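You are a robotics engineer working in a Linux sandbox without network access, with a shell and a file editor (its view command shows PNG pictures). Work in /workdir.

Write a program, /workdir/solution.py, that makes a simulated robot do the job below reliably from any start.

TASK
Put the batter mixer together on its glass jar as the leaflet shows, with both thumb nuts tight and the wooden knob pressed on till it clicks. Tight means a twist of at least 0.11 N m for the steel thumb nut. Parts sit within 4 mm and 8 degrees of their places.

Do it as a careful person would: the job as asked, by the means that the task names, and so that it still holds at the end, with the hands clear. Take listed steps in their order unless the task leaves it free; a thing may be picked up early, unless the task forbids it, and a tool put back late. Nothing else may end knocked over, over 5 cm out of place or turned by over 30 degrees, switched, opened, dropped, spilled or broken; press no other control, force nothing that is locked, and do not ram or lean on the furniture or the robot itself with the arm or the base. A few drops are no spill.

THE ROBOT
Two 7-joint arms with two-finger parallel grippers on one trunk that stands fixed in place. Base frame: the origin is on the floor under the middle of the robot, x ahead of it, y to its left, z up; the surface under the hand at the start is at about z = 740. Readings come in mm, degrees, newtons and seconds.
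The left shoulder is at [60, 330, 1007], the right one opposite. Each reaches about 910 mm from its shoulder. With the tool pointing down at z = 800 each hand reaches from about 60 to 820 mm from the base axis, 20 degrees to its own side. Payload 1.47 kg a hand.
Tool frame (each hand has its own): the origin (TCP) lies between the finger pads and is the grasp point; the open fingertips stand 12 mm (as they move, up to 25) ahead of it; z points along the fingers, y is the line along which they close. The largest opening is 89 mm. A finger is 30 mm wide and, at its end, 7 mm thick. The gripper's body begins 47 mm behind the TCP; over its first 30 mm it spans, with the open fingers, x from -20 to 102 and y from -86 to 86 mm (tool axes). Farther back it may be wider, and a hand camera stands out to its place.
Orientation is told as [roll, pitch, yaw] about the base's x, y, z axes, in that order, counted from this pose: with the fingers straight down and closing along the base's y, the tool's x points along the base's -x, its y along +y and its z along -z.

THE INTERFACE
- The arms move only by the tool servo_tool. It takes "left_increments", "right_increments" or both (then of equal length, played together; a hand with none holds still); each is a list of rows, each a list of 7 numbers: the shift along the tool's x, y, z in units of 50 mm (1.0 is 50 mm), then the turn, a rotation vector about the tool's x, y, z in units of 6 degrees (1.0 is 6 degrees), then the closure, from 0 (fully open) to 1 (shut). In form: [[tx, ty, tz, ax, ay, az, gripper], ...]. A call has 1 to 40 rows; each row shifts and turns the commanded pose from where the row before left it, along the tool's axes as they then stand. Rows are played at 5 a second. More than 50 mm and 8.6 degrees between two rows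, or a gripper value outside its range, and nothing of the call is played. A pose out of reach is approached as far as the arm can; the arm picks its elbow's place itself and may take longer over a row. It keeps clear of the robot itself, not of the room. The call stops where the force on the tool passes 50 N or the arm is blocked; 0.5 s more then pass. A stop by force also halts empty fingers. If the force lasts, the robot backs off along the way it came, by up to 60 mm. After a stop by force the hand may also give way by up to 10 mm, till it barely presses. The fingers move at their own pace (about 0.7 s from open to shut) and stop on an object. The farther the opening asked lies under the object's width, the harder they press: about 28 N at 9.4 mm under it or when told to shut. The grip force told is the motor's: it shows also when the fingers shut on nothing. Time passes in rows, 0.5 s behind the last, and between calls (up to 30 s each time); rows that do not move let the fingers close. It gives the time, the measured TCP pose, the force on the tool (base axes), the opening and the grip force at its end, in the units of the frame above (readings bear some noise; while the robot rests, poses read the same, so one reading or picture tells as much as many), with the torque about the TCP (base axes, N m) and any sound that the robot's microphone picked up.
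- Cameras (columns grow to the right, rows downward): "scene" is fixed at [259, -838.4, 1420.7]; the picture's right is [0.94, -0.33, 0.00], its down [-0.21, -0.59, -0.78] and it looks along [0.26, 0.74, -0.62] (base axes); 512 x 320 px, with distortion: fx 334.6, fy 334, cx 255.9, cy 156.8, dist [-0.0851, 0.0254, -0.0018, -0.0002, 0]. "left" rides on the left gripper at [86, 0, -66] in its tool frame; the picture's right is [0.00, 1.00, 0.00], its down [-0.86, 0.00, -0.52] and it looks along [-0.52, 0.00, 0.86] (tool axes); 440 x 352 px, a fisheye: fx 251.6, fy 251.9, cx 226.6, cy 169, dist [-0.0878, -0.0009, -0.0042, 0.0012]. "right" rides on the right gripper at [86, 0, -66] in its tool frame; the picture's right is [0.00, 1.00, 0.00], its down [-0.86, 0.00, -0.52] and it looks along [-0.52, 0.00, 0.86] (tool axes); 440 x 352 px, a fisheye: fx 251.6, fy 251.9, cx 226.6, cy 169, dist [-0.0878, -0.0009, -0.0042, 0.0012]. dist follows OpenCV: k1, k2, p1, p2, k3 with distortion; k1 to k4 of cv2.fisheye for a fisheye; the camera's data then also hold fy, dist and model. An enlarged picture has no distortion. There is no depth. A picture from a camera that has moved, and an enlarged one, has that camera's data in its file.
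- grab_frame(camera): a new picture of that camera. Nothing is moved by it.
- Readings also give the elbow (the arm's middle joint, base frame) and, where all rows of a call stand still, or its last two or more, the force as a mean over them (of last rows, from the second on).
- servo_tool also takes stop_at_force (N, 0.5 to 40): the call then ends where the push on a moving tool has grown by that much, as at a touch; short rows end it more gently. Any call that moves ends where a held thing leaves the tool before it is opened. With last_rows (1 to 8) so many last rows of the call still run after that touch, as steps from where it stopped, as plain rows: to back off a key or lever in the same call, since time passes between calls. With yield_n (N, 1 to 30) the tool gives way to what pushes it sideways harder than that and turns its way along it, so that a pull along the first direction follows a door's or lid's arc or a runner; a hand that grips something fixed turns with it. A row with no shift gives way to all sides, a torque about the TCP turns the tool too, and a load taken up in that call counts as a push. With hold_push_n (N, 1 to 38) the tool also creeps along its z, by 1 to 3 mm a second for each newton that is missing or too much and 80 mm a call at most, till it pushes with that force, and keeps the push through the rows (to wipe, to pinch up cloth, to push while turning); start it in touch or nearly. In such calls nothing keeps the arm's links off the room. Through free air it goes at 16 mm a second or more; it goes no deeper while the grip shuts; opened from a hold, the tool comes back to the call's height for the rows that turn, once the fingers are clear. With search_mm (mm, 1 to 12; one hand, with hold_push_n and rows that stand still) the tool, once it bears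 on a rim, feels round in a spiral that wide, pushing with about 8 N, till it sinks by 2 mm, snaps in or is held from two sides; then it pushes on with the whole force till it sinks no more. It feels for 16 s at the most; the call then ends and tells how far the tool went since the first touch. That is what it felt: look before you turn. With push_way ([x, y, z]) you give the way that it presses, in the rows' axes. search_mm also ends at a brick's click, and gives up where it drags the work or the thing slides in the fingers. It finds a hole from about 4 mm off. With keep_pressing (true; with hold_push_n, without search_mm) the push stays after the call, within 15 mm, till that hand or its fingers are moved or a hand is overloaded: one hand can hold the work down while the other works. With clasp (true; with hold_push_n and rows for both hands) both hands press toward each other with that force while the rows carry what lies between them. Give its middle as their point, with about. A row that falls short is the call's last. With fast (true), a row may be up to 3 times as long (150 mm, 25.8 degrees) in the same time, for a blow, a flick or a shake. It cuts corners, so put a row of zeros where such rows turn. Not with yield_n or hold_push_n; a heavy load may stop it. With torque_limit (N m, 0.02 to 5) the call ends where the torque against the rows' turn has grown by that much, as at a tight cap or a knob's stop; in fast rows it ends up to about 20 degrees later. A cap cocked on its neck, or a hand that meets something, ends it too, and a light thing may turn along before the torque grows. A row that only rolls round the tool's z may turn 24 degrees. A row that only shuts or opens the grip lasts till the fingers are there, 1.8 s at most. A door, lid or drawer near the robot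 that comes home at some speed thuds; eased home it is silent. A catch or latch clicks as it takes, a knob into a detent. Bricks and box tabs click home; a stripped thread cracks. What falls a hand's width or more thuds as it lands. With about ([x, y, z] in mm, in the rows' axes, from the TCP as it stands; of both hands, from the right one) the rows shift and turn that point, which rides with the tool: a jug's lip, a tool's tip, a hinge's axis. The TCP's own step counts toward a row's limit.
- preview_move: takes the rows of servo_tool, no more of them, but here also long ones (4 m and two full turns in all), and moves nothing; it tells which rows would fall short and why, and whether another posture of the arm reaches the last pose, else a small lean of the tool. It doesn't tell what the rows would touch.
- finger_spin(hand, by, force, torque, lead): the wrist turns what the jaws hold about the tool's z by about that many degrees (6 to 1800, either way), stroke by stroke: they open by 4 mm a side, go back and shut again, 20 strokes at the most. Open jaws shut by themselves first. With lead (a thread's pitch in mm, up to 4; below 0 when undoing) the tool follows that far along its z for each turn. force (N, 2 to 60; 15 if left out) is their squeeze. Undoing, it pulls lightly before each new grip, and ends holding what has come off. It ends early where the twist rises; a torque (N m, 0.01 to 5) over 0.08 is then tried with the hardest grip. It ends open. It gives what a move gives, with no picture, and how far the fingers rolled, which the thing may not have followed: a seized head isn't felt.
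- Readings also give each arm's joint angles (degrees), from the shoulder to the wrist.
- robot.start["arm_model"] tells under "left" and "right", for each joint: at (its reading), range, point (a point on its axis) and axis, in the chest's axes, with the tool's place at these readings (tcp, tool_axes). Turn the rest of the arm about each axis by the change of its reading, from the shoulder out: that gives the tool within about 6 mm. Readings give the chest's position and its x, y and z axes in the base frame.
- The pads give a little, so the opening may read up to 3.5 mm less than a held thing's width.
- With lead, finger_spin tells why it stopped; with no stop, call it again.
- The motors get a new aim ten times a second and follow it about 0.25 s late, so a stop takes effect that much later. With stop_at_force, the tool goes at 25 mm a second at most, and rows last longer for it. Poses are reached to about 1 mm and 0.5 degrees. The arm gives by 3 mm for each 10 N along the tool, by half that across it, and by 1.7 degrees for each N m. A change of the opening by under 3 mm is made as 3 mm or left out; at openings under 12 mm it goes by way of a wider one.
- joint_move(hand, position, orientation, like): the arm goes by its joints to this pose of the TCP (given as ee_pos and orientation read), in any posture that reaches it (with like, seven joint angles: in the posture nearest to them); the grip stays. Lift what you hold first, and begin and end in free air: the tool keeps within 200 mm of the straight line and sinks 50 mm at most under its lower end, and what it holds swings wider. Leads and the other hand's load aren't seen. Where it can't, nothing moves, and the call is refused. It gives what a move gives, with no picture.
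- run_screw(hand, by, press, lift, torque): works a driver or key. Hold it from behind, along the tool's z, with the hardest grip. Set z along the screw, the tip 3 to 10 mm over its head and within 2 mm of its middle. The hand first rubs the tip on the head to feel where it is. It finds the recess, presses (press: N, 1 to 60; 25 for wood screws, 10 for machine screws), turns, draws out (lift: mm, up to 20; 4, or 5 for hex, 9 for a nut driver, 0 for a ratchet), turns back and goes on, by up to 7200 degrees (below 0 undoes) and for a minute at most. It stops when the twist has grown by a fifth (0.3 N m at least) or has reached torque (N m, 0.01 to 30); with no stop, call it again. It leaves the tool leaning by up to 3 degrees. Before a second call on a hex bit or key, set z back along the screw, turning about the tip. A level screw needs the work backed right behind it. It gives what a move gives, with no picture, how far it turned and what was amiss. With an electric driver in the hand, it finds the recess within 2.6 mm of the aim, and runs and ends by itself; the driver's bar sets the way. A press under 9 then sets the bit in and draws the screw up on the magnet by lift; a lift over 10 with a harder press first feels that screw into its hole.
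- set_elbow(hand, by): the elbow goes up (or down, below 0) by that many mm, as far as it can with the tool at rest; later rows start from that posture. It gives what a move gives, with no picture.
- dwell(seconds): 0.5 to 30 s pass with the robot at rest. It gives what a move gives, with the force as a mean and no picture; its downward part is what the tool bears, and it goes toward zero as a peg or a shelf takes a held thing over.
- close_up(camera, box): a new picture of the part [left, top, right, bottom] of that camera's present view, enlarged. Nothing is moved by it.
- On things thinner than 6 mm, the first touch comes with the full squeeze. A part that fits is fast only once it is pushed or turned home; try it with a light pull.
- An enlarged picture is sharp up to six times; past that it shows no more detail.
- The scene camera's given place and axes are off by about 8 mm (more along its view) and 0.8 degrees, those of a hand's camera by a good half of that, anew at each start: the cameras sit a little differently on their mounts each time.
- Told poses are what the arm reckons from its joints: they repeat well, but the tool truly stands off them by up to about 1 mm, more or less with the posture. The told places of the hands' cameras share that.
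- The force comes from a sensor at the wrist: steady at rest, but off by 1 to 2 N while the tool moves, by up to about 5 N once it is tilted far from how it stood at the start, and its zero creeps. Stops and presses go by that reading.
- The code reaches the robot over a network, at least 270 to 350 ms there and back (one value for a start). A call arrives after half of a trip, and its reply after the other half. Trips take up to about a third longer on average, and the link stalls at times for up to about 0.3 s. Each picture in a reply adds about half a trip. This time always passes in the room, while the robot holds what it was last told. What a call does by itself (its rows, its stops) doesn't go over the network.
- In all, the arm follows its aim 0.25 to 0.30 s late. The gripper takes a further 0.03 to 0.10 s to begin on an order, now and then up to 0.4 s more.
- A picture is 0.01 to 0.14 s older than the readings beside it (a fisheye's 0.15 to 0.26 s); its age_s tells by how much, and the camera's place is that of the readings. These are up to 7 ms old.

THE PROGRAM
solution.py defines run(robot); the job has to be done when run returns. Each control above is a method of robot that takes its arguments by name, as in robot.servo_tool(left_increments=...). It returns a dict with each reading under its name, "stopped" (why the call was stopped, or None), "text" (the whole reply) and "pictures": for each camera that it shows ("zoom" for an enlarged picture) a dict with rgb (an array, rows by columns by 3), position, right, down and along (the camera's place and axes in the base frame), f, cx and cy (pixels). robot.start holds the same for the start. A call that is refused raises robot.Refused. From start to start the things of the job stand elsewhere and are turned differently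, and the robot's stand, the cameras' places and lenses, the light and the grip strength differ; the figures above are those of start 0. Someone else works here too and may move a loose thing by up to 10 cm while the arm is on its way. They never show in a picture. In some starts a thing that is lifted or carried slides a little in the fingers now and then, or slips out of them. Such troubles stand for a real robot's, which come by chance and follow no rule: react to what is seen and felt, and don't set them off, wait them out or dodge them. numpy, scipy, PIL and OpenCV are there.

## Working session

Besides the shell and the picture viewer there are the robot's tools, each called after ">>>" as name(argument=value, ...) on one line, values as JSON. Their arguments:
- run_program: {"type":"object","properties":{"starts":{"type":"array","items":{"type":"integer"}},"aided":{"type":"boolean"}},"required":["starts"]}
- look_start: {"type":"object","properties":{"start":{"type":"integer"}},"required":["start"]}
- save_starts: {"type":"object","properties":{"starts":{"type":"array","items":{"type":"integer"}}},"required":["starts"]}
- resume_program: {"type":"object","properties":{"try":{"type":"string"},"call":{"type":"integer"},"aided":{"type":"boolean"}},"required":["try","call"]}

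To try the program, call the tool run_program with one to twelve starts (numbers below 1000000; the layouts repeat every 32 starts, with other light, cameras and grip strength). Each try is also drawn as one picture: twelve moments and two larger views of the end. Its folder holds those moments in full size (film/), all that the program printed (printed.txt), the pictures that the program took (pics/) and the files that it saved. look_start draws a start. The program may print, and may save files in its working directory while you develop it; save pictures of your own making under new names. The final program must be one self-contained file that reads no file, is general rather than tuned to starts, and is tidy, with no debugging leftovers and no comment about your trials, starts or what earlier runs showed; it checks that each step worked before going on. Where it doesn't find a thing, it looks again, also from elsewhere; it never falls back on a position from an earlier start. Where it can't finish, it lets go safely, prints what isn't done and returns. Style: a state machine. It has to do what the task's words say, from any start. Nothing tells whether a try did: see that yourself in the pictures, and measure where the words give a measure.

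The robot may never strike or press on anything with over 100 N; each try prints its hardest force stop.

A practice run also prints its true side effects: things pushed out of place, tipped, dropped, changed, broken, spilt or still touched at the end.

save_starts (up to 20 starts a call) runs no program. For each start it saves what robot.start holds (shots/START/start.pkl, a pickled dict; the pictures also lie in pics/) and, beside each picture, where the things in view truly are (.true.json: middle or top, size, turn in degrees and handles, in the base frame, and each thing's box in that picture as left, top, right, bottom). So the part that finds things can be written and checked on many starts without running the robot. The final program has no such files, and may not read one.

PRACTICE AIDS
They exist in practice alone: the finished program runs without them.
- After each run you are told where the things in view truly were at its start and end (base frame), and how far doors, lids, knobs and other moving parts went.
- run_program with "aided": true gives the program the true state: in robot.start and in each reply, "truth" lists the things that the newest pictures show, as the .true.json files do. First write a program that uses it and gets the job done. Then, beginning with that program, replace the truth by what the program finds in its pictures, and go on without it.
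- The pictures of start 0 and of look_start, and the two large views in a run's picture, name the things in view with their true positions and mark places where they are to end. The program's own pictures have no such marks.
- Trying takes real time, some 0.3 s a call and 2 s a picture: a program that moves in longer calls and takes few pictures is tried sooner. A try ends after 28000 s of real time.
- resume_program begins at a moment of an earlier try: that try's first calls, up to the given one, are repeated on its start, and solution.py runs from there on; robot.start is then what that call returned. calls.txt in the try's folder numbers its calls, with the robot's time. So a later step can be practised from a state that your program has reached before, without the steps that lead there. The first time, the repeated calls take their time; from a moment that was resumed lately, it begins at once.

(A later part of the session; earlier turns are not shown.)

```bash
cd /workdir && cat src/30_vision.py src/35_survey.py
```

```text
# ---------------------------------------------------------------- vision

STRAY = 0.25


def camera_pose(picture):
    R = np.column_stack([picture["right"], picture["down"], picture["along"]])
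    return pose(picture["position"], frame(R[:, 2], R[:, 0]))


def lens_project(lens, q):
    """Pixels of points, given in the camera's frame, through a picture's lens."""
    x, y = q[..., 0] / q[..., 2], q[..., 1] / q[..., 2]
    if lens.get("model") == "fisheye":
        r = np.hypot(x, y) + 1e-9
        t = np.arctan(r)
        scale = t * (1 + sum(k * t ** (2 * i + 2) for i, k in enumerate(lens["dist"]))) / r
        x, y = x * scale, y * scale
    return np.stack([lens["cx"] + lens["f"] * x, lens["cy"] + lens.get("fy", lens["f"]) * y], axis=-1)


def sample(image, pixels):
    pixels = np.asarray(pixels, np.float32)
    return cv2.remap(image, pixels[..., 0], pixels[..., 1], cv2.INTER_LINEAR, borderMode=cv2.BORDER_REPLICATE)


def tones(rgb):
    """Brightness, red against green and yellow against blue, on a scale that shadows only shift."""
    log = np.log(cv2.GaussianBlur(rgb.astype(np.float32), (0, 0), 0.9) + 20)
    return log @ np.float32([[0.33, 0.9, 0.5], [0.33, -0.9, 0.5], [0.33, 0, -1]])


def slopes(tone):
    dx, dy = cv2.Sobel(tone, cv2.CV_32F, 1, 0, scale=0.125), cv2.Sobel(tone, cv2.CV_32F, 0, 1, scale=0.125)
    return dx, dy, float(np.median(np.sqrt((dx ** 2 + dy ** 2).sum(2))))


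def edge_maps(tone, spread):
    """For each of eight directions, from 0 to 1, whether an edge lies across it within `spread` pixels."""
    dx, dy, grain = slopes(tone)
    total = (dx ** 2 + dy ** 2).sum(2) + 1e-12
    disc = cv2.getStructuringElement(cv2.MORPH_ELLIPSE, (2 * spread + 1,) * 2)
    maps = []
    for a in np.arange(8, dtype=np.float32) * np.float32(np.pi / 8):
        across = ((dx * np.cos(a) + dy * np.sin(a)) ** 2).sum(2)
        strength = across / (across + min(0.008 + 2.5 * grain, 0.035) ** 2) * (across / total) ** 3
        maps.append(cv2.GaussianBlur(cv2.dilate(strength, disc), (0, 0), 0.4 + 0.5 * spread))
    return np.array(maps)


def stencil(pixels, normals, count):
    """(direction, row, column) of some edge points, picked so that no one direction outweighs the rest."""
    ways = np.round(np.arctan2(normals[:, 1], normals[:, 0]) / (np.pi / 8)).astype(int) % 8
    share = np.cumsum(np.bincount(ways, minlength=8)[ways] ** -0.5)
    picked = np.searchsorted(share, (np.arange(count) + 0.5) / count * share[-1])
    return np.column_stack([ways[picked], np.round(pixels[picked, ::-1]).astype(int)])


def slide(maps, points, height, width):
    """Mean of the maps under a stencil, for each shift of it over a window."""
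    total = np.zeros((height, width), np.uint16)
    for layer, row, column in points:
        total += maps[layer, row:row + height, column:column + width]
    return total / np.float32(255 * len(points))


class View:
    """An enlarged picture with the place of its camera, and the things that are in the way."""

    def __init__(self, picture, name, told, correction, screens=()):
        self.name, self.rgb = name, picture["rgb"]
        self.lens = {key: picture[key] for key in ("f", "cx", "cy")}
        self.told, self.screens = told, list(screens)
        self.camera = self.told @ correction
        self.tone = tones(self.rgb)
        self.dx, self.dy, self.grain = slopes(self.tone)

    @property
    def eye(self):
        return self.camera[:3, 3]

    def project(self, points):
        return lens_project(self.lens, apply(inv(self.camera), points))

    def ray(self, pixel):
        pixel = np.asarray(pixel, float)
        flat = (pixel - [self.lens["cx"], self.lens["cy"]]) / self.lens["f"]
        return unit(np.concatenate([flat, np.ones(flat.shape[:-1] + (1,))], axis=-1) @ self.camera[:3, :3].T)

    def on_level(self, pixel, z):
        ray = self.ray(pixel)
        return self.eye + ray * (z - self.eye[2]) / ray[..., 2:]

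    def scale(self, point):
        """Pixels per millimetre at a point."""
        return self.lens["f"] / apply(inv(self.camera), point)[2]

    def inside(self, pixels, margin=3):
        return ((pixels > margin) & (pixels < np.array(self.rgb.shape[1::-1]) - 1 - margin)).all(-1)

    def visible(self, shape, T):
        """Edge points of a shape at T that this view shows: places, pixels and normals in the picture."""
        eye = apply(inv(T), self.eye)
        edges = shape.edges[shape.outline(eye)]
        edges = edges[~shape.hides(eye, edges[:, 0])]
        points = apply(T, edges[:, 0])
        keep = self.inside(self.project(points))
        for screen, at in self.screens:
            keep &= ~screen.hides(apply(inv(at), self.eye), apply(inv(at), points))
        points, along = points[keep], edges[keep, 1] @ T[:3, :3].T
        pixels = self.project(points)
        tangents = unit(self.project(points + 0.1 * along) - pixels)
        return points, pixels, tangents[:, ::-1] * [1, -1]

    def edge_profile(self, pixels, normals, reach):
        """Strength of the picture's edges across each normal, at whole pixels from -reach to reach."""
        steps = np.arange(-reach, reach + 1)[None, :, None]
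        at = pixels[:, None] + steps * normals[:, None]
        side = normals[:, None, ::-1] * [1.2, -1.2]
        dx = (sample(self.dx, at - side) + sample(self.dx, at + side)) / 2
        dy = (sample(self.dy, at - side) + sample(self.dy, at + side)) / 2
        nx, ny = normals[:, 0, None, None], normals[:, 1, None, None]
        across, along = ((dx * nx + dy * ny) ** 2).sum(2), ((dy * nx - dx * ny) ** 2).sum(2)
        return np.sqrt(across) * (across / (across + along + 1e-12)) ** 2

    def match(self, pixels, normals, reach):
        """Offset along each normal to the likeliest edge within reach, and the trust in it."""
        steps = int(np.ceil(reach)) + 2
        profile = self.edge_profile(pixels, normals, steps)
        left, middle, right = profile[:, :-2], profile[:, 1:-1], profile[:, 2:]
        offsets = np.arange(1 - steps, steps) + 0.5 * (right - left) / np.maximum(2 * middle - left - right, 1e-9)
        trust = middle ** 2 / (middle ** 2 + (0.008 + 2.5 * self.grain) ** 2) * (middle > left) * (middle >= right)
        best = (trust * np.sqrt(middle) * np.exp(-(np.minimum(np.abs(offsets), 99) / reach) ** 2)).argmax(1)
        rows = np.arange(len(best))
        return np.clip(offsets[rows, best], -steps, steps), trust[rows, best]


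def twist(step, about):
    """Small motion from (shift, turn in radians) about a point."""
    R = cv2.Rodrigues(np.array(step[3:], float))[0]
    return pose(about + step[:3] - R @ about, R)


def edge_terms(view, shape, T, reach):
    """Misfit in mm of the visible edge points, their weights, the points and the misfit's direction."""
    points, pixels, normals = view.visible(shape, T)
    if len(points) < 4:
        return np.zeros(0), np.zeros(0), np.zeros((0, 3)), np.zeros((0, 3))
    scale, firm = view.scale(T[:3, 3]), 0.3 / max(0.15, reach / 2) ** 2
    reach = max(reach * scale, 1.6)
    offsets, trust = view.match(pixels, normals, reach)
    local = apply(inv(view.camera), points)
    slope = np.column_stack([normals, -(normals * local[:, :2]).sum(1) / local[:, 2]])
    slope = slope * (view.lens["f"] / local[:, 2:] / scale) @ view.camera[:3, :3].T
    return offsets / scale, firm * trust / (1 + (offsets / (0.5 * reach)) ** 2) ** 2, points, slope


def agreement(views, shape, T, strays=None):
    """Share of the visible edge points that lie on an edge of the pictures."""
    hits = []
    for i, view in enumerate(views):
        _, pixels, normals = view.visible(shape, T if strays is None else shifted(T, strays[i]))
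        if len(pixels):
            offsets, trust = view.match(pixels, normals, 2.5)
            hits.append(trust * np.exp(-(offsets / max(1.2, 0.25 * view.scale(T[:3, 3]))) ** 2))
    hits = np.concatenate(hits or [[]])
    return float(hits.sum() / (len(hits) + 10))


class Prior:
    """What is known of a pose T beforehand: six spreads, in mm and degrees, along and about the axes of `about`."""

    def __init__(self, T, spread, about=None):
        self.T, self.spread, self.about = T, np.array(spread, float), T if about is None else about

    def terms(self, T):
        """Firmness of the prior, and the motion about its point that would bring T onto it."""
        axes, point, move = np.kron(np.eye(2), self.about[:3, :3]), self.about[:3, 3], self.T @ inv(T)
        firm = axes @ np.diag(np.r_[self.spread[:3], np.radians(self.spread[3:])] ** -2.0) @ axes.T
        return firm, np.r_[apply(move, point) - point, np.radians(rotvec(move[:3, :3]))]


def refine(views, shape, T, reaches, prior=None):
    """(agreement, pose) at which a shape lies on the edges of the views; each camera's place may stray a little."""
    strays = np.zeros((len(views), 3))
    steady = (STRAY if len(views) > 1 else 0.01) ** -2
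    for reach in reaches:
        pivot = apply(T, shape.middle) if prior is None else prior.about[:3, 3]
        H = np.diag([0.3 / reach ** 2] * 3 + [60 / reach ** 2] * 3 + [steady] * strays.size)
        g = np.r_[np.zeros(6), -steady * strays.ravel()]
        for i, view in enumerate(views):
            misfit, weight, points, slope = edge_terms(view, shape, shifted(T, strays[i]), reach)
            J = np.zeros((len(misfit), len(g)))
            J[:, :6], J[:, 6 + 3 * i:9 + 3 * i] = np.hstack([slope, np.cross(points - pivot, slope)]), slope
            H, g = H + J.T @ (J * weight[:, None]), g + J.T @ (weight * misfit)
        if prior is not None:
            firm, off = prior.terms(T)
            H[:6, :6] += firm
            g[:6] += firm @ off
        step = np.linalg.solve(H, g)
        T, strays = twist(step[:6], pivot) @ T, strays + step[6:].reshape(-1, 3)
    return agreement(views, shape, T, strays), T


def sweep(views, shape, core, rotations, centre, span, keep, axes=np.eye(3)):
    """The best few of the poses with these rotations whose core lies within span of centre, along three axes."""
    pitch = max(0.7, float(np.prod(span) / 700) ** (1 / 3))
    grid = list(itertools.product(*[np.arange(-(s // pitch), s // pitch + 1) * pitch for s in span])) @ axes.T
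    sheets = []
    for view in views:
        zoom = min(1.0, 1.5 / pitch / view.scale(centre))
        tone = cv2.resize(view.tone, None, fx=zoom, fy=zoom, interpolation=cv2.INTER_AREA)
        moves = np.round((view.project(centre + grid) - view.project(centre)) * zoom).astype(int)
        pad = int(np.abs(moves).max()) + 1
        maps = np.pad(edge_maps(tone, 1), ((0, 0), (pad, pad + 1), (pad, pad + 1)), constant_values=0.1)
        sheets.append((view, zoom, pad, (maps * 255).astype(np.uint8), moves + pad))
    found = []
    for R in rotations:
        T, score = pose(centre - R @ core, R), np.zeros(len(grid))
        for view, zoom, pad, maps, moves in sheets:
            _, pixels, normals = view.visible(shape, T)
            if len(pixels) > 10:
                fit = slide(maps, stencil((pixels + 0.5) * zoom - 0.5, normals, 80), 2 * pad + 1, 2 * pad + 1)
                score += fit[moves[:, 1], moves[:, 0]]
        found.append((score.max(), shifted(T, grid[score.argmax()])))
    return [T for _, T in sorted(found, key=lambda f: -f[0])[:keep]]


def best_fit(views, shape, starts, reaches, prior=None):
    """(agreement, pose) of the best of the fits from several starts."""
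    return max((refine(views, shape, T, reaches, prior) for T in starts), key=first)


def best_spin(views, kind, T):
    """Fit from a pose that is right but for the turn about the part's axis."""
    turned = [T @ pose(R=turn(Z, spin)) for spin in kind.spins]
    turned.sort(key=lambda S: -agreement(views, kind.shape, S))
    return best_fit(views, kind.shape, turned[:4], (0.8, 0.6, 0.5, 0.4, 0.3))


def track(views, kind, prior, reach=2.0, turns=(np.eye(3),)):
    """(agreement, pose) of a part that is within `reach` of where it is expected, after one of some turns."""
    starts = [prior.T @ pose(R=R) for R in turns]
    return best_fit(views, kind.shape, starts, np.geomspace(reach, 0.35, 7), prior)


def seek(views, kind, prior, turns, span=(3, 3, 4)):
    """As track, for a part that may be farther off."""
    starts = sweep(views, kind.shape, kind.core, [prior.T[:3, :3] @ R for R in turns], apply(prior.T, kind.core), span, 4)
    return best_fit(views, kind.shape, [prior.T, *starts], np.geomspace(1.5, 0.35, 8), prior)


def recognise(views, kind, centre, span, rotations=None):
    """(agreement, pose) of a part that lies near a place, in any of its usual ways or about at one of some rotations."""
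    rotations = rotations or [R @ turn(Z, phase) for R in kind.lies for phase in kind.phases]
    starts = sweep(views, kind.shape, kind.core, rotations, centre, span, 8)
    fits = [refine(views, kind.shape, T, (3, 2, 2, 1.5, 1, 1, 0.7)) for T in starts]
    fits.sort(key=lambda fit: -fit[0])
    return max((best_spin(views, kind, T) for _, T in fits[:2]), key=first)


def recognise_level(view, kind, centre):
    """As recognise, for a part that lies level, seen by a camera whose distance from it is not known well."""
    places = [centre + depth * unit(centre - view.eye) for depth in range(-28, 15, 7)]
    starts = [T for place in places for T in sweep([view], kind.shape, kind.core, kind.lies, place, (18, 18, 0), 2)]
    return max((track([view], kind, Prior(T, (20, 20, 20, 0.4, 0.4, 20)), 3) for T in starts), key=first)


def identify(views, kind, centre, span=(14, 14, 16)):
    """As recognise, but one of the board's wooden stands does not pass for the knob."""
    score, T = recognise(views, kind, centre, span)
    if kind.name == "knob":
        score -= 2 * max(0, recognise(views, kit()["stand"], centre, span)[0] - score)
    return score, T


def scrutinise(views, kind, centre):
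    """As identify, but a part that shows only in part is also tried tipped to all sides, as on an edge."""
    score, T = identify(views, kind, centre)
    if 0.35 * kind.clear < score < 1.2 * kind.clear and kind.name != "knob":
        tips = [turn(heading(side), tip) for tip in (14, 28) for side in range(0, 360, 30)]
        rotations = [tip @ T[:3, :3] @ turn(Z, spin) for tip in tips for spin in (0, -7, 7, 180)]
        return max((score, T), recognise(views, kind, apply(T, kind.core), (8, 8, 10), rotations), key=first)
    return score, T


def track_held(view, kind, expected, pads):
    """(agreement, pose) of a part in the jaws, where it may have slid along the pads or swung about them."""
    score, T = track([view], kind, Prior(expected, (0.5, 0.15, 0.4, 0.15, 1, 1), pads))
    swings = [turn(pads[:3, 1], swing) @ expected[:3, :3] @ turn(Z, spin) for swing in range(-40, 41, 4) for spin in (0, -3, 3)]
    pivot = apply(inv(expected), pads[:3, 3])
    starts = [S for depth in (0, 6, 12)
              for S in sweep([view], kind.shape, pivot, swings, apply(pads, [0, 0, depth]), (12, 0, 5), 2, pads[:3, :3])]
    slid = max((track([view], kind, Prior(S, (3, 0.15, 3, 0.15, 4, 2), pads), 3) for S in [T, *starts]), key=first)
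    return slid if slid[0] > 1.2 * score else (score, T)


def bend(joints, turns):
    """How the hand moves when an arm's joints, given as points and axes, turn by small angles in radians."""
    points, axes = joints
    return twist(np.r_[turns @ np.cross(points, axes), turns @ axes], np.zeros(3))


def calibrate(kind, sightings):
    """Corrections for a camera's place on its mount and for the zeros of its arm's joints, and a thing's pose.

    sightings: for many views of that thing, the view, the arm's joints and the pose that the thing seems to have.
    Also gives how far the worst view then still strays.
    """
    T, correction, zeros, size = sightings[0][2], np.eye(4), np.zeros(7), 19 + 3 * len(sightings)
    firm = np.r_[[1e-3] * 3, [1] * 3, [4.0 ** -2] * 3, [0.008 ** -2] * 3, [0.0035 ** -2] * 7, [STRAY ** -2] * (size - 19)]
    strays = np.array([apply(T, kind.core) - apply(seen, kind.core) for _, _, seen in sightings])
    for reach in (2, 2, 1.5, 1, 0.7, 0.5, 0.5, 0.4):
        H = np.diag(firm)
        g = -firm * np.r_[np.zeros(6), correction[:3, 3], np.radians(rotvec(correction[:3, :3])), zeros, strays.ravel()]
        for i, (view, joints, _) in enumerate(sightings):
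            view.camera = shifted(bend(joints, zeros) @ view.told @ correction, strays[i])
            misfit, weight, points, slope = edge_terms(view, kind.shape, T, reach)
            R, J = view.camera[:3, :3], np.zeros((len(misfit), size))
            J[:, :6] = np.hstack([slope, np.cross(points - T[:3, 3], slope)])
            J[:, 6:12] = -np.hstack([slope @ R, np.cross(points - view.eye, slope) @ R])
            J[:, 12:19] = -np.column_stack([np.cross(points - point, slope) @ axis for point, axis in zip(*joints)])
            J[:, 19 + 3 * i:22 + 3 * i] = -slope
            H, g = H + J.T @ (J * weight[:, None]), g + J.T @ (weight * misfit)
        step = np.linalg.solve(H, g)
        T, correction = twist(step[:6], T[:3, 3]) @ T, correction @ twist(step[6:12], np.zeros(3))
        zeros, strays = zeros + step[12:19], strays + step[19:].reshape(-1, 3)
    return correction, zeros, T, float(np.abs(strays).max())

# ---------------------------------------------------------------- the table from above

MAP_CORNER, MAP_SIZE, MAP_PAD = np.array([110.0, -660.0]), (800, 1320), 80
TILE_HALF = 160


def ramp(value, low, high):
    return np.clip((value - low) / (high - low), 0, 1)


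def colour_evidence(colour, tone, wood):
    """From 0 to 1, how well each pixel has that colour, judged against the wood's."""
    red, yellow = tone[..., 1] - wood[1], tone[..., 2] - wood[2]
    not_green = ramp(red, -0.45, -0.3)
    if colour == "red":
        return ramp(red - 0.3 * np.maximum(yellow, 0), 0.12, 0.35)
    if colour == "green":
        return ramp(-red, 0.25, 0.45)
    if colour == "yellow":
        return ramp(yellow - 1.2 * red, 0.12, 0.4) * not_green
    if colour == "grey":
        return ramp(-yellow, 0.06, 0.22) * not_green * ramp(-red, -0.1, 0)
    return ramp(yellow, -0.25, -0.1) * ramp(-np.abs(red), -0.25, -0.15) * ramp(-yellow, -0.6, -0.4)


def map_xy():
    """The xy of the map's cells. It has a cell a millimetre, rows along x."""
    return np.moveaxis(np.mgrid[:MAP_SIZE[0], :MAP_SIZE[1]], 0, -1) + MAP_CORNER


def footprint(points, margin):
    """The map's cells that lie under some points, or within a margin of them."""
    hull = cv2.convexHull(np.round(points[:, :2] - MAP_CORNER).astype(np.int32)[:, ::-1].copy())
    cells = cv2.fillConvexPoly(np.zeros(MAP_SIZE, np.uint8), hull, 1)
    return cv2.polylines(cells, [hull], True, 1, 2 * margin) > 0


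@functools.cache
def top_stencils(kind):
    """For each way that a part may lie: its edge points from above, points inside it and points round it."""
    stencils = []
    for R in kind.lies:
        shape, T = kind.plain, pose(-R @ kind.core, R)
        eye = apply(inv(T), [0.01, 0.02, 400])
        edges = shape.edges[shape.outline(eye)]
        edges = edges[~shape.hides(eye, edges[:, 0])]
        points, along = apply(T, edges[:, 0]), edges[:, 1] @ R.T
        low = np.abs(points[:, 2]) < 24
        parts = [stencil(points[low][:, [1, 0]] + MAP_PAD, along[low][:, :2] * [1, -1], 60)]
        body = np.zeros((2 * MAP_PAD, 2 * MAP_PAD), np.uint8)
        for corners in np.round(apply(T, shape.triangles)[..., [1, 0]] + MAP_PAD).astype(np.int32):
            cv2.fillConvexPoly(body, corners, 1)
        depth, away = cv2.distanceTransform(body, cv2.DIST_L2, 3), cv2.distanceTransform(1 - body, cv2.DIST_L2, 3)
        for layer, cells, count in ((8, depth > 2, 20), (9, (away > 7) & (away < 9), 10)):
            cells = np.argwhere(cells)
            cells = cells[np.linspace(0, len(cells) - 1, count).astype(int)]
            parts.append(np.column_stack([np.full(count, layer), cells]))
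        stencils.append(parts)
    return stencils


class Survey:
    """Pictures of the table, each of the tile round an (x, y), and where in them things seem to lie.

    What lies behind the points of `cover` does not count as shown.
    """

    def __init__(self, views, table, cover=()):
        self.views, self.table, self.cover = views, table, np.array(cover)
        self.level = table + 22
        self.wood = {name: np.median([np.median(view.tone[::8, ::8], axis=(0, 1))
                                      for view in views.values() if view.name == name], axis=0)
                     for name in {view.name for view in views.values()}}

    def flats(self, z):
        """For each tile: its view, its slice of the map, its tones at that height and which of them it shows."""
        for tile, view in self.views.items():
            low = np.maximum(np.array(tile) - TILE_HALF - MAP_CORNER, 0).astype(int)
            high = np.minimum(np.array(tile) + TILE_HALF - MAP_CORNER, MAP_SIZE).astype(int)
            part = np.s_[low[0]:high[0], low[1]:high[1]]
            xy = np.moveaxis(np.mgrid[part], 0, -1) + MAP_CORNER
            pixels = view.project(np.dstack([xy, np.full(xy.shape[:2], z)]))
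            seen = view.inside(pixels, 1)
            if len(self.cover):
                shadow = view.eye + (self.cover - view.eye) * (z - view.eye[2]) / (self.cover[:, 2:] - view.eye[2])
                seen &= ~footprint(shadow, 3)[part]
            yield view, part, sample(view.tone, pixels), seen

    def colour_map(self, colour, z):
        evidence = np.zeros(MAP_SIZE, np.float32)
        for view, part, tone, seen in self.flats(z):
            evidence[part] = np.maximum(evidence[part], colour_evidence(colour, tone, self.wood[view.name]) * seen)
        return evidence

    def edge_map(self, z, spread):
        edges = np.zeros((8, *MAP_SIZE), np.float32)
        for _, part, tone, seen in self.flats(z):
            edges[(slice(None), *part)] = np.maximum(edges[(slice(None), *part)], edge_maps(tone, spread) * seen)
        return edges

    def edges(self):
        return self.edge_map(self.level, 1)

    def spots(self, kind, allowed):
        """The places where a kind of part may lie, as (score, xy, rotation), the likeliest first."""
        colour = self.colour_map(kind.colour, self.level)
        maps = np.concatenate([self.edges, [cv2.dilate(colour, np.ones((3, 3))), 1 - colour * (kind.colour != "wood")]])
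        maps = np.pad((maps * 255).astype(np.uint8), ((0, 0), (MAP_PAD, MAP_PAD), (MAP_PAD, MAP_PAD)))
        left, top, width, height = cv2.boundingRect(allowed.astype(np.uint8))
        best, which = np.zeros((height, width), np.float32), np.zeros((height, width), int)
        for i, parts in enumerate(top_stencils(kind)):
            edge, inside, around = (slide(maps[:, top:, left:], points, height, width) for points in parts)
            score = edge * (0.3 + 0.7 * inside) * (0.6 + 0.4 * around)
            which[score > best] = i
            best = np.maximum(best, score)
        best *= allowed[top:top + height, left:left + width]
        while best.max() > 0:
            row, column = np.unravel_index(best.argmax(), best.shape)
            yield float(best[row, column]), MAP_CORNER + [top + row, left + column], kind.lies[which[row, column]]
            cv2.circle(best, (int(column), int(row)), int(max(20, 0.55 * kind.radius)), 0, -1)

    def examine(self, kind, spot):
        """A spot of a small part, judged again by fitting the part's shape to it."""
        score, xy, _ = spot
        view = self.views[min(self.views, key=lambda tile: np.abs(xy - tile).max())]
        fit, T = identify([view], kind, np.array([*xy, self.level]), (12, 12, 0))
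        return 0.3 * score + 0.7 * fit, apply(T, kind.core)[:2], T[:3, :3]

    def board(self, jar):
        """Pose of the top of the board on which the jar stands."""
        top = self.table + BOARD_THICK
        shape, reach = Shape(8).hole(square(2, 0) * [*BOARD_HALF, 1]), 140
        pad = int(norm(BOARD_HALF)) + reach
        maps = np.pad((self.edge_map(top, 3) * 255).astype(np.uint8), ((0, 0), (pad, pad), (pad, pad)))
        found = []
        for yaw in np.arange(-15, 15.1, 0.5):
            R = turn(Z, yaw)
            cells = (shape.edges[:, 0] @ R.T)[:, :2] + jar[:2] - MAP_CORNER + pad - reach
            points = stencil(cells[:, ::-1], (shape.edges[:, 1] @ R.T)[:, :2] * [1, -1], 250)
            score = cv2.GaussianBlur(slide(maps, points, 2 * reach, 2 * reach), (0, 0), 2)
            shift = np.array(np.unravel_index(score.argmax(), score.shape)) - reach
            found.append((score.max(), pose([*(jar[:2] + shift), top], R)))
        T = max(found, key=first)[1]
        return refine(list(self.views.values()), shape, T, (4, 3, 2, 1.5), Prior(T, [5, 5, 0.1, 0.01, 0.01, 1]))[1]

    def leaflet(self, board):
        """Pose of the leaflet behind the board, from the middle of its lower edge with x up the sheet, or None."""
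        paling = np.zeros(MAP_SIZE, np.float32)
        for _, part, tone, seen in self.flats(self.table):
            step = cv2.filter2D(tone[..., 2], -1, np.array([[1, 1, 1, 1, 0, -1, -1, -1, -1]]).T / 4)
            paling[part] = np.maximum(paling[part], ramp(step, 0.03, 0.25) * seen)
        paling *= (map_xy() - board[:2, 3]) @ board[:2, 0] > BOARD_HALF[0] + 5
        maps, found = np.pad((paling * 255).astype(np.uint8), LEAFLET_WIDTH)[None], []
        for yaw in np.arange(-21, 21.1, 0.75):
            cells = np.round(LEAFLET_WIDTH * (1 + np.outer(np.linspace(-0.5, 0.5, 70), heading(yaw + 90)[:2]))).astype(int)
            score = cv2.GaussianBlur(slide(maps, [(0, *cell) for cell in cells], *MAP_SIZE), (0, 0), 1.5)
            xy = MAP_CORNER + np.unravel_index(score.argmax(), score.shape)
            found.append((score.max(), pose([*xy, self.table], turn(Z, yaw) @ turn(Y, LEAFLET_LEAN - 90))))
        score, T = max(found, key=first)
        if score < 0.15:
            return None
        shape = Shape(6).hole((square(1, 0) + [0.5, 0, 0]) * [LEAFLET_HEIGHT, LEAFLET_WIDTH, 1])
        return refine(list(self.views.values()), shape, T, (8, 6, 4, 3, 2), Prior(T, [1, 10, 2, 0.5, 0.3, 0.5]))[1]
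```

```bash
cd /workdir && cat src/40_kin.py src/42_hand.py src/43_world.py
```

```text
# ---------------------------------------------------------------- kinematics

def balls(start, end, radius, count):
    """A rod as so many rows of (x, y, z, radius)."""
    return np.column_stack([np.linspace(start, end, count), np.full(count, radius)])


def clearance(points, rods):
    """Least distance from some rods' balls to some points, or to other balls."""
    return float(((cdist(points[:, :3], rods[:, :3]) - rods[:, 3]).min(1) - points[:, 3:].sum(1)).min(initial=np.inf))


class Chain:
    """Forward and inverse kinematics of one arm, from the robot's own description."""

    def __init__(self, model, chest):
        self.at = np.array(model["at"])
        self.low, self.high = np.array(model["range"]).T
        self.points = apply(chest, model["point"])
        self.axes = unit(np.array(model["axis"]) @ chest[:3, :3].T)
        self.tool = chest @ pose(model["tcp"], frame(model["tool_axes"][2], model["tool_axes"][0]))
        self.shoulder = self.points[1]
        self.span = norm(self.points[3] - self.shoulder) + norm(self.points[4] - self.points[3])
        self.wrist = apply(inv(self.tool), self.points[5])
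        self.column = balls(self.shoulder - 270 * Z, self.shoulder, 110, 5)

    def forward(self, q):
        """Tool pose, and the joints' points and axes."""
        R, p = np.eye(3), np.zeros(3)
        points, axes = np.empty((7, 3)), np.empty((7, 3))
        for i, change in enumerate(np.radians(q - self.at)):
            points[i], axes[i] = R @ self.points[i] + p, R @ self.axes[i]
            R = R @ cv2.Rodrigues(self.axes[i] * change)[0]
            p = points[i] - R @ self.points[i]
        return pose(p, R) @ self.tool, points, axes

    def links(self, q):
        """The upper arm, and the forearm with the wrist, as balls with the room that the robot keeps round them."""
        elbow, wrist, _, flange = self.forward(q)[1][3:]
        return balls(self.shoulder, elbow, 110, 5), np.vstack([balls(elbow, wrist, 70, 8), balls(wrist, flange, 55, 3)])

    def strain(self, q):
        """How awkward a posture is, and the slope of that."""
        easy = np.array([20, 10, 0, 95, 0, 75, 0])
        weight = np.array([0.3, 0.3, 0.8, 0.3, 0.3, 0.3, 0.1]) / 90 ** 2
        over = np.maximum(q - self.high + 35, 0) - np.maximum(self.low + 35 - q, 0)
        cost = weight @ (q - easy) ** 2 + over @ over / 25 ** 2
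        return cost, 2 * weight * (q - easy) + 2 * over / 25 ** 2

    def slack(self, T):
        """How much farther the arm could stretch at a pose of the tool."""
        x, y, z = apply(inv(T), self.shoulder)
        return self.span - np.hypot(np.hypot(x, y) - norm(self.wrist[:2]), z - self.wrist[2])

    def descend(self, T, q, relax=True):
        """Posture for T found from q, or None. With relax the elbow is eased on the way."""
        q = np.array(q, float)
        for step in range(60):
            now, points, axes = self.forward(q)
            error = np.r_[(T[:3, 3] - now[:3, 3]) / 300,
                          cv2.Rodrigues(T[:3, :3] @ now[:3, :3].T)[0].ravel()]
            J = np.vstack([np.cross(axes, now[:3, 3] - points).T / 300, axes.T])
            back = J.T @ np.linalg.inv(J @ J.T + (1e-4 + 0.02 * min(error @ error, 1)) * np.eye(6))
            dq = np.degrees(back @ error)
            if relax and step < 40:
                dq -= np.clip((np.eye(7) - back @ J) @ self.strain(q)[1] * 1500, -6, 6)
            if norm(error) < 1e-3 and np.abs(dq).max() < 0.3:
                return q
            q = np.clip(q + dq * min(1, 25 / np.abs(dq).max()), self.low + 4, self.high - 4)
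        return None

    def postures(self, T):
        """Postures that reach T with the elbow up."""
        wrist = T[:3, 3] - 200 * T[:3, 2] - self.shoulder
        swing = bearing(wrist) * self.axes[0, 2]
        found = []
        for roll, bend in ((0, 75), (70, 75), (-70, 75), (0, -40)):
            q = np.array([swing, 15, 0, 95, roll, bend, 0], float)
            now = self.forward(q)
            spin = bearing(now[0][:3, :3].T @ T[:3, 0]) * np.sign(now[2][6] @ now[0][:3, 2])
            for q[6] in {np.clip(spin, -160, 160), np.clip(spin - 360 * np.sign(spin), -160, 160)}:
                if abs(wrap(q[6] - spin)) < 60:
                    end = self.descend(T, q)
                    if end is not None and all(np.abs(end - f).max() > 15 for f in found):
                        found.append(end)
        return [q for q in found if self.forward(q)[1][3, 2] > self.shoulder[2] + 20]


# ---------------------------------------------------------------- the hand's own shape

FULL_GAP, PAD_HALF = 88.8, 15


def tip_length(gap):
    """How far the fingertips stand ahead of the TCP."""
    return float(np.interp(gap, [0, 8, 22, 36, 53, 71, 89], [24.2, 25, 25, 24.4, 22.4, 18.3, 12.3]))


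class Hand:
    """One half of the hand as boxes in the tool frame, with the jaws at some gap."""

    def __init__(self, gap):
        h, t = gap / 2, tip_length(gap - 12)
        boxes = np.array([
            (-15, 15, h, h + 7, t - 7, t), (-15, 15, h, h + 14, t - 40, t - 7), (-15, 15, h, h + 22, t - 55, t - 38),
            (-16, 16, -1, min(h + 52, 88), -80, t - 52), (-24, 24, -1, 55, -77, -45), (-41, 41, -1, 55, -160, -74),
            (-59, -28, -1, 21, -120, -64), (66, 116, -1, 21, -104, -51), (30, 85, -1, 15, -125, -76),
            (-50, 50, -1, 50, -270, -160)], float)
        self.low, self.high = boxes[:, ::2], boxes[:, 1::2]
        grid = np.array(list(itertools.product(np.linspace(0, 1, 5), (0, 1), (0, 0.5, 1))))
        half = (self.low[:, None] + grid * (self.high - self.low)[:, None]).reshape(-1, 3)
        self.points = np.vstack([half, half * [1, -1, 1]])

    def distance(self, points):
        """Distance from the hand of each of some points in the tool frame."""
        folded = np.column_stack([points[:, 0], np.abs(points[:, 1]), points[:, 2]])[:, None]
        outside = np.maximum(np.maximum(self.low - folded, folded - self.high), 0)
        return np.sqrt((outside ** 2).sum(2).min(1))


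@functools.cache
def whole_hand(gap):
    return Hand(gap)


def hand(gap):
    return whole_hand(round(gap))


def fingertips(gap):
    """Points on the end faces of the fingers."""
    return [[x, side * (gap / 2 + y), tip_length(gap)] for x in range(-PAD_HALF, PAD_HALF + 1, 5)
            for side in (-1, 1) for y in (0, 7)]


@functools.cache
def finger_shape():
    return Shape(50).solid([square(1, z) * [2 * PAD_HALF + 2, 18, 1] + [0, 9, 0] for z in (-70, 0.7)])


def finger_screens(tool, gap):
    return [(finger_shape(), tool @ pose(R=turn(Z, side)) @ pose([0, gap / 2 + 0.6, tip_length(gap)]))
            for side in (0, 180)]


# ---------------------------------------------------------------- what stands where

TABLE_HEIGHT, SURVEY_DOUBT = 740.0, 6.0
TRUNK = balls([-150, 0, 700], [-150, 0, 1500], 120, 10)


class Trouble(Exception):
    """A step did not work out as planned."""


class Lost(Trouble):
    """Something is not where it was thought to be."""


class Dropped(Lost):
    """A part has left the fingers, about over some place."""

    def __init__(self, part, place):
        super().__init__(f"the {part.kind.name} slipped out of the fingers")
        self.place = place


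class Blocked(Trouble):
    """A hand finds no way to a pose."""


class Thing:
    """A part at a pose, which may be off by `doubt` mm."""

    def __init__(self, kind, T, doubt=0.0):
        self.kind, self.T, self.doubt = kind, T, doubt

    @property
    def core(self):
        return apply(self.T, self.kind.core)

    @property
    def cloud(self):
        return apply(self.T, self.kind.cloud)


class World:
    def __init__(self):
        self.table, self.board, self.sheet = TABLE_HEIGHT, None, np.zeros((0, 3))
        self.loose, self.built, self.arms, self.bumps = [], {}, [], []

    def inside_board(self, points):
        """How far inside the board's outline some points lie."""
        local = (points[..., :2] - self.board[:2, 3]) @ self.board[:2, :2]
        return (BOARD_HALF - np.abs(local)).min(-1)

    def support(self, points, margin=0.0):
        """Height of the board or the table under some points."""
        if self.board is None:
            return self.table + BOARD_THICK
        return self.table + BOARD_THICK * (self.inside_board(points) > -margin)

    def headroom(self, points):
        """Height of some points over the board or the table."""
        return points[..., 2] - self.support(points, 3.0)

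    def sunk(self, points):
        """How deep some points lie in the board or the table."""
        return float((self.support(points, -4.0) - points[..., 2]).max())

    def buries(self, kind, T):
        """Whether a part at T would lie in the table, or largely inside or under parts of the mixer."""
        points, eye = apply(T, kind.core + 0.85 * (kind.cloud - kind.core)), T[:3, 3] + 1000 * Z
        hidden = [thing.kind.shape.hides(apply(inv(thing.T), eye), apply(inv(thing.T), points)) for thing in self.built.values()]
        return self.sunk(apply(T, kind.cloud)) > 4 or np.any(hidden, axis=0).mean() > 0.4

    def resting(self, kind, xy, R):
        """Pose of a part that rests with its core over xy."""
        T = pose([*xy, 0] - R @ kind.core, R)
        return shifted(T, Z * (self.support(np.array(xy)) - apply(T, kind.cloud)[:, 2].min()))

    def may_roll_off(self, thing):
        """Whether a thing is a knob that lies tipped over between the board and the table's near edge."""
        near = (thing.core - self.board[:3, 3]) @ self.board[:3, 0] < 5 - BOARD_HALF[0]
        return thing.kind.name == "knob" and near and 20 < angle(thing.T[:3, 2], Z) < 160

    def set_leaflet(self, T):
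        if T is not None:
            ups, alongs = np.linspace(0, LEAFLET_HEIGHT, 34), np.linspace(-0.5, 0.5, 48) * LEAFLET_WIDTH
            self.sheet = apply(T, [[up, along, 0] for up in ups for along in alongs])

    def things(self):
        return self.loose + list(self.built.values())

    def base(self):
        """The part by which the mixer's place is known."""
        return self.built.get("plate", self.built["jar"])

    def lid(self):
        """Points of the plate and of what sits on it."""
        return [point for thing in self.built.values() if "plate" in self.built
                for point in thing.cloud if point[2] > self.built["plate"].T[2, 3]]

    def move_mixer(self, move, doubt):
        """Move the base and what sits on it. What stands under it only slides and turns along."""
        base, move = self.base().T, pose(move[:3, 3], frame(move[:3, 2], move[:3, 0]))
        slide = levelled(move @ base) @ inv(levelled(base))
        for thing in self.built.values():
            thing.T, thing.doubt = (slide if thing.T[2, 3] < base[2, 3] - 20 else move) @ thing.T, doubt

    def top(self):
        """Height of the tallest thing, the leaflet aside."""
        return max([thing.cloud[:, 2].max() for thing in self.things()], default=self.table + 200)

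    def free_spots(self, radius, count):
        """Places on the board with room for a part, well within reach of both arms."""
        grid = np.array(list(itertools.product(*[np.arange(-half, half, 10.0) for half in BOARD_HALF], [0])))
        spots = apply(self.board, grid)[:, :2]
        taken = np.vstack([self.sheet] + [thing.cloud for thing in self.things()])
        room = np.minimum(cKDTree(taken[:, :2]).query(spots)[0], self.inside_board(spots) + 20) - radius
        reach = np.array([np.linalg.norm(spots - arm.chain.shoulder[:2], axis=1) for arm in self.arms])
        cost = np.maximum(65 - room, 0) / 10 + np.maximum(reach.max(0) - 560, 0) / 25 + 99 * (room < 18)
        found = []
        for _ in range(count):
            found.append((cost.min(), spots[cost.argmin()]))
            cost[np.linalg.norm(spots - found[-1][1], axis=1) < 70] = 999
        return found


class Obstacles:
    """What one arm has to keep clear of just now; with no arm named, what stays when the other one is away."""

    def __init__(self, world, arm, without=None):
        self.world = world
        groups = [(world.sheet, 7.0)] + [(points, 1.0) for points in world.bumps]
        groups += [(thing.cloud, thing.doubt) for thing in world.things() if thing is not without]
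        self.robot = np.vstack([TRUNK] + [other.chain.column for other in world.arms])
        for other in world.arms:
            if arm is not None and other is not arm:
                groups += [(apply(other.tool, hand(other.gap).points), 5.0), (other.load(other.tool), 1.0)]
                self.robot = np.vstack([self.robot, *other.chain.links(other.joints)])
        self.points = np.vstack([points for points, _ in groups])
        self.doubt = np.concatenate([np.full(len(points), doubt) for points, doubt in groups])
        self.tree = cKDTree(self.points)

    def from_hand(self, T, gap):
        """Least distance between the hand and the things; up to 30 mm."""
        local = apply(inv(T), self.points)
        near = (np.abs(local - [29, 0, -122]) < [120, 120, 180]).all(1)
        return float((hand(gap).distance(local[near]) - self.doubt[near]).min(initial=30))

    def under_hand(self, T, gap):
        return float(self.world.headroom(apply(T, hand(gap).points)).min())

    def from_points(self, points):
        """Least distance between some points and the things; up to 100 mm."""
        distance, index = self.tree.query(points, distance_upper_bound=100)
        near = np.isfinite(distance)
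        return float((distance[near] - self.doubt[index[near]]).min(initial=100))
```

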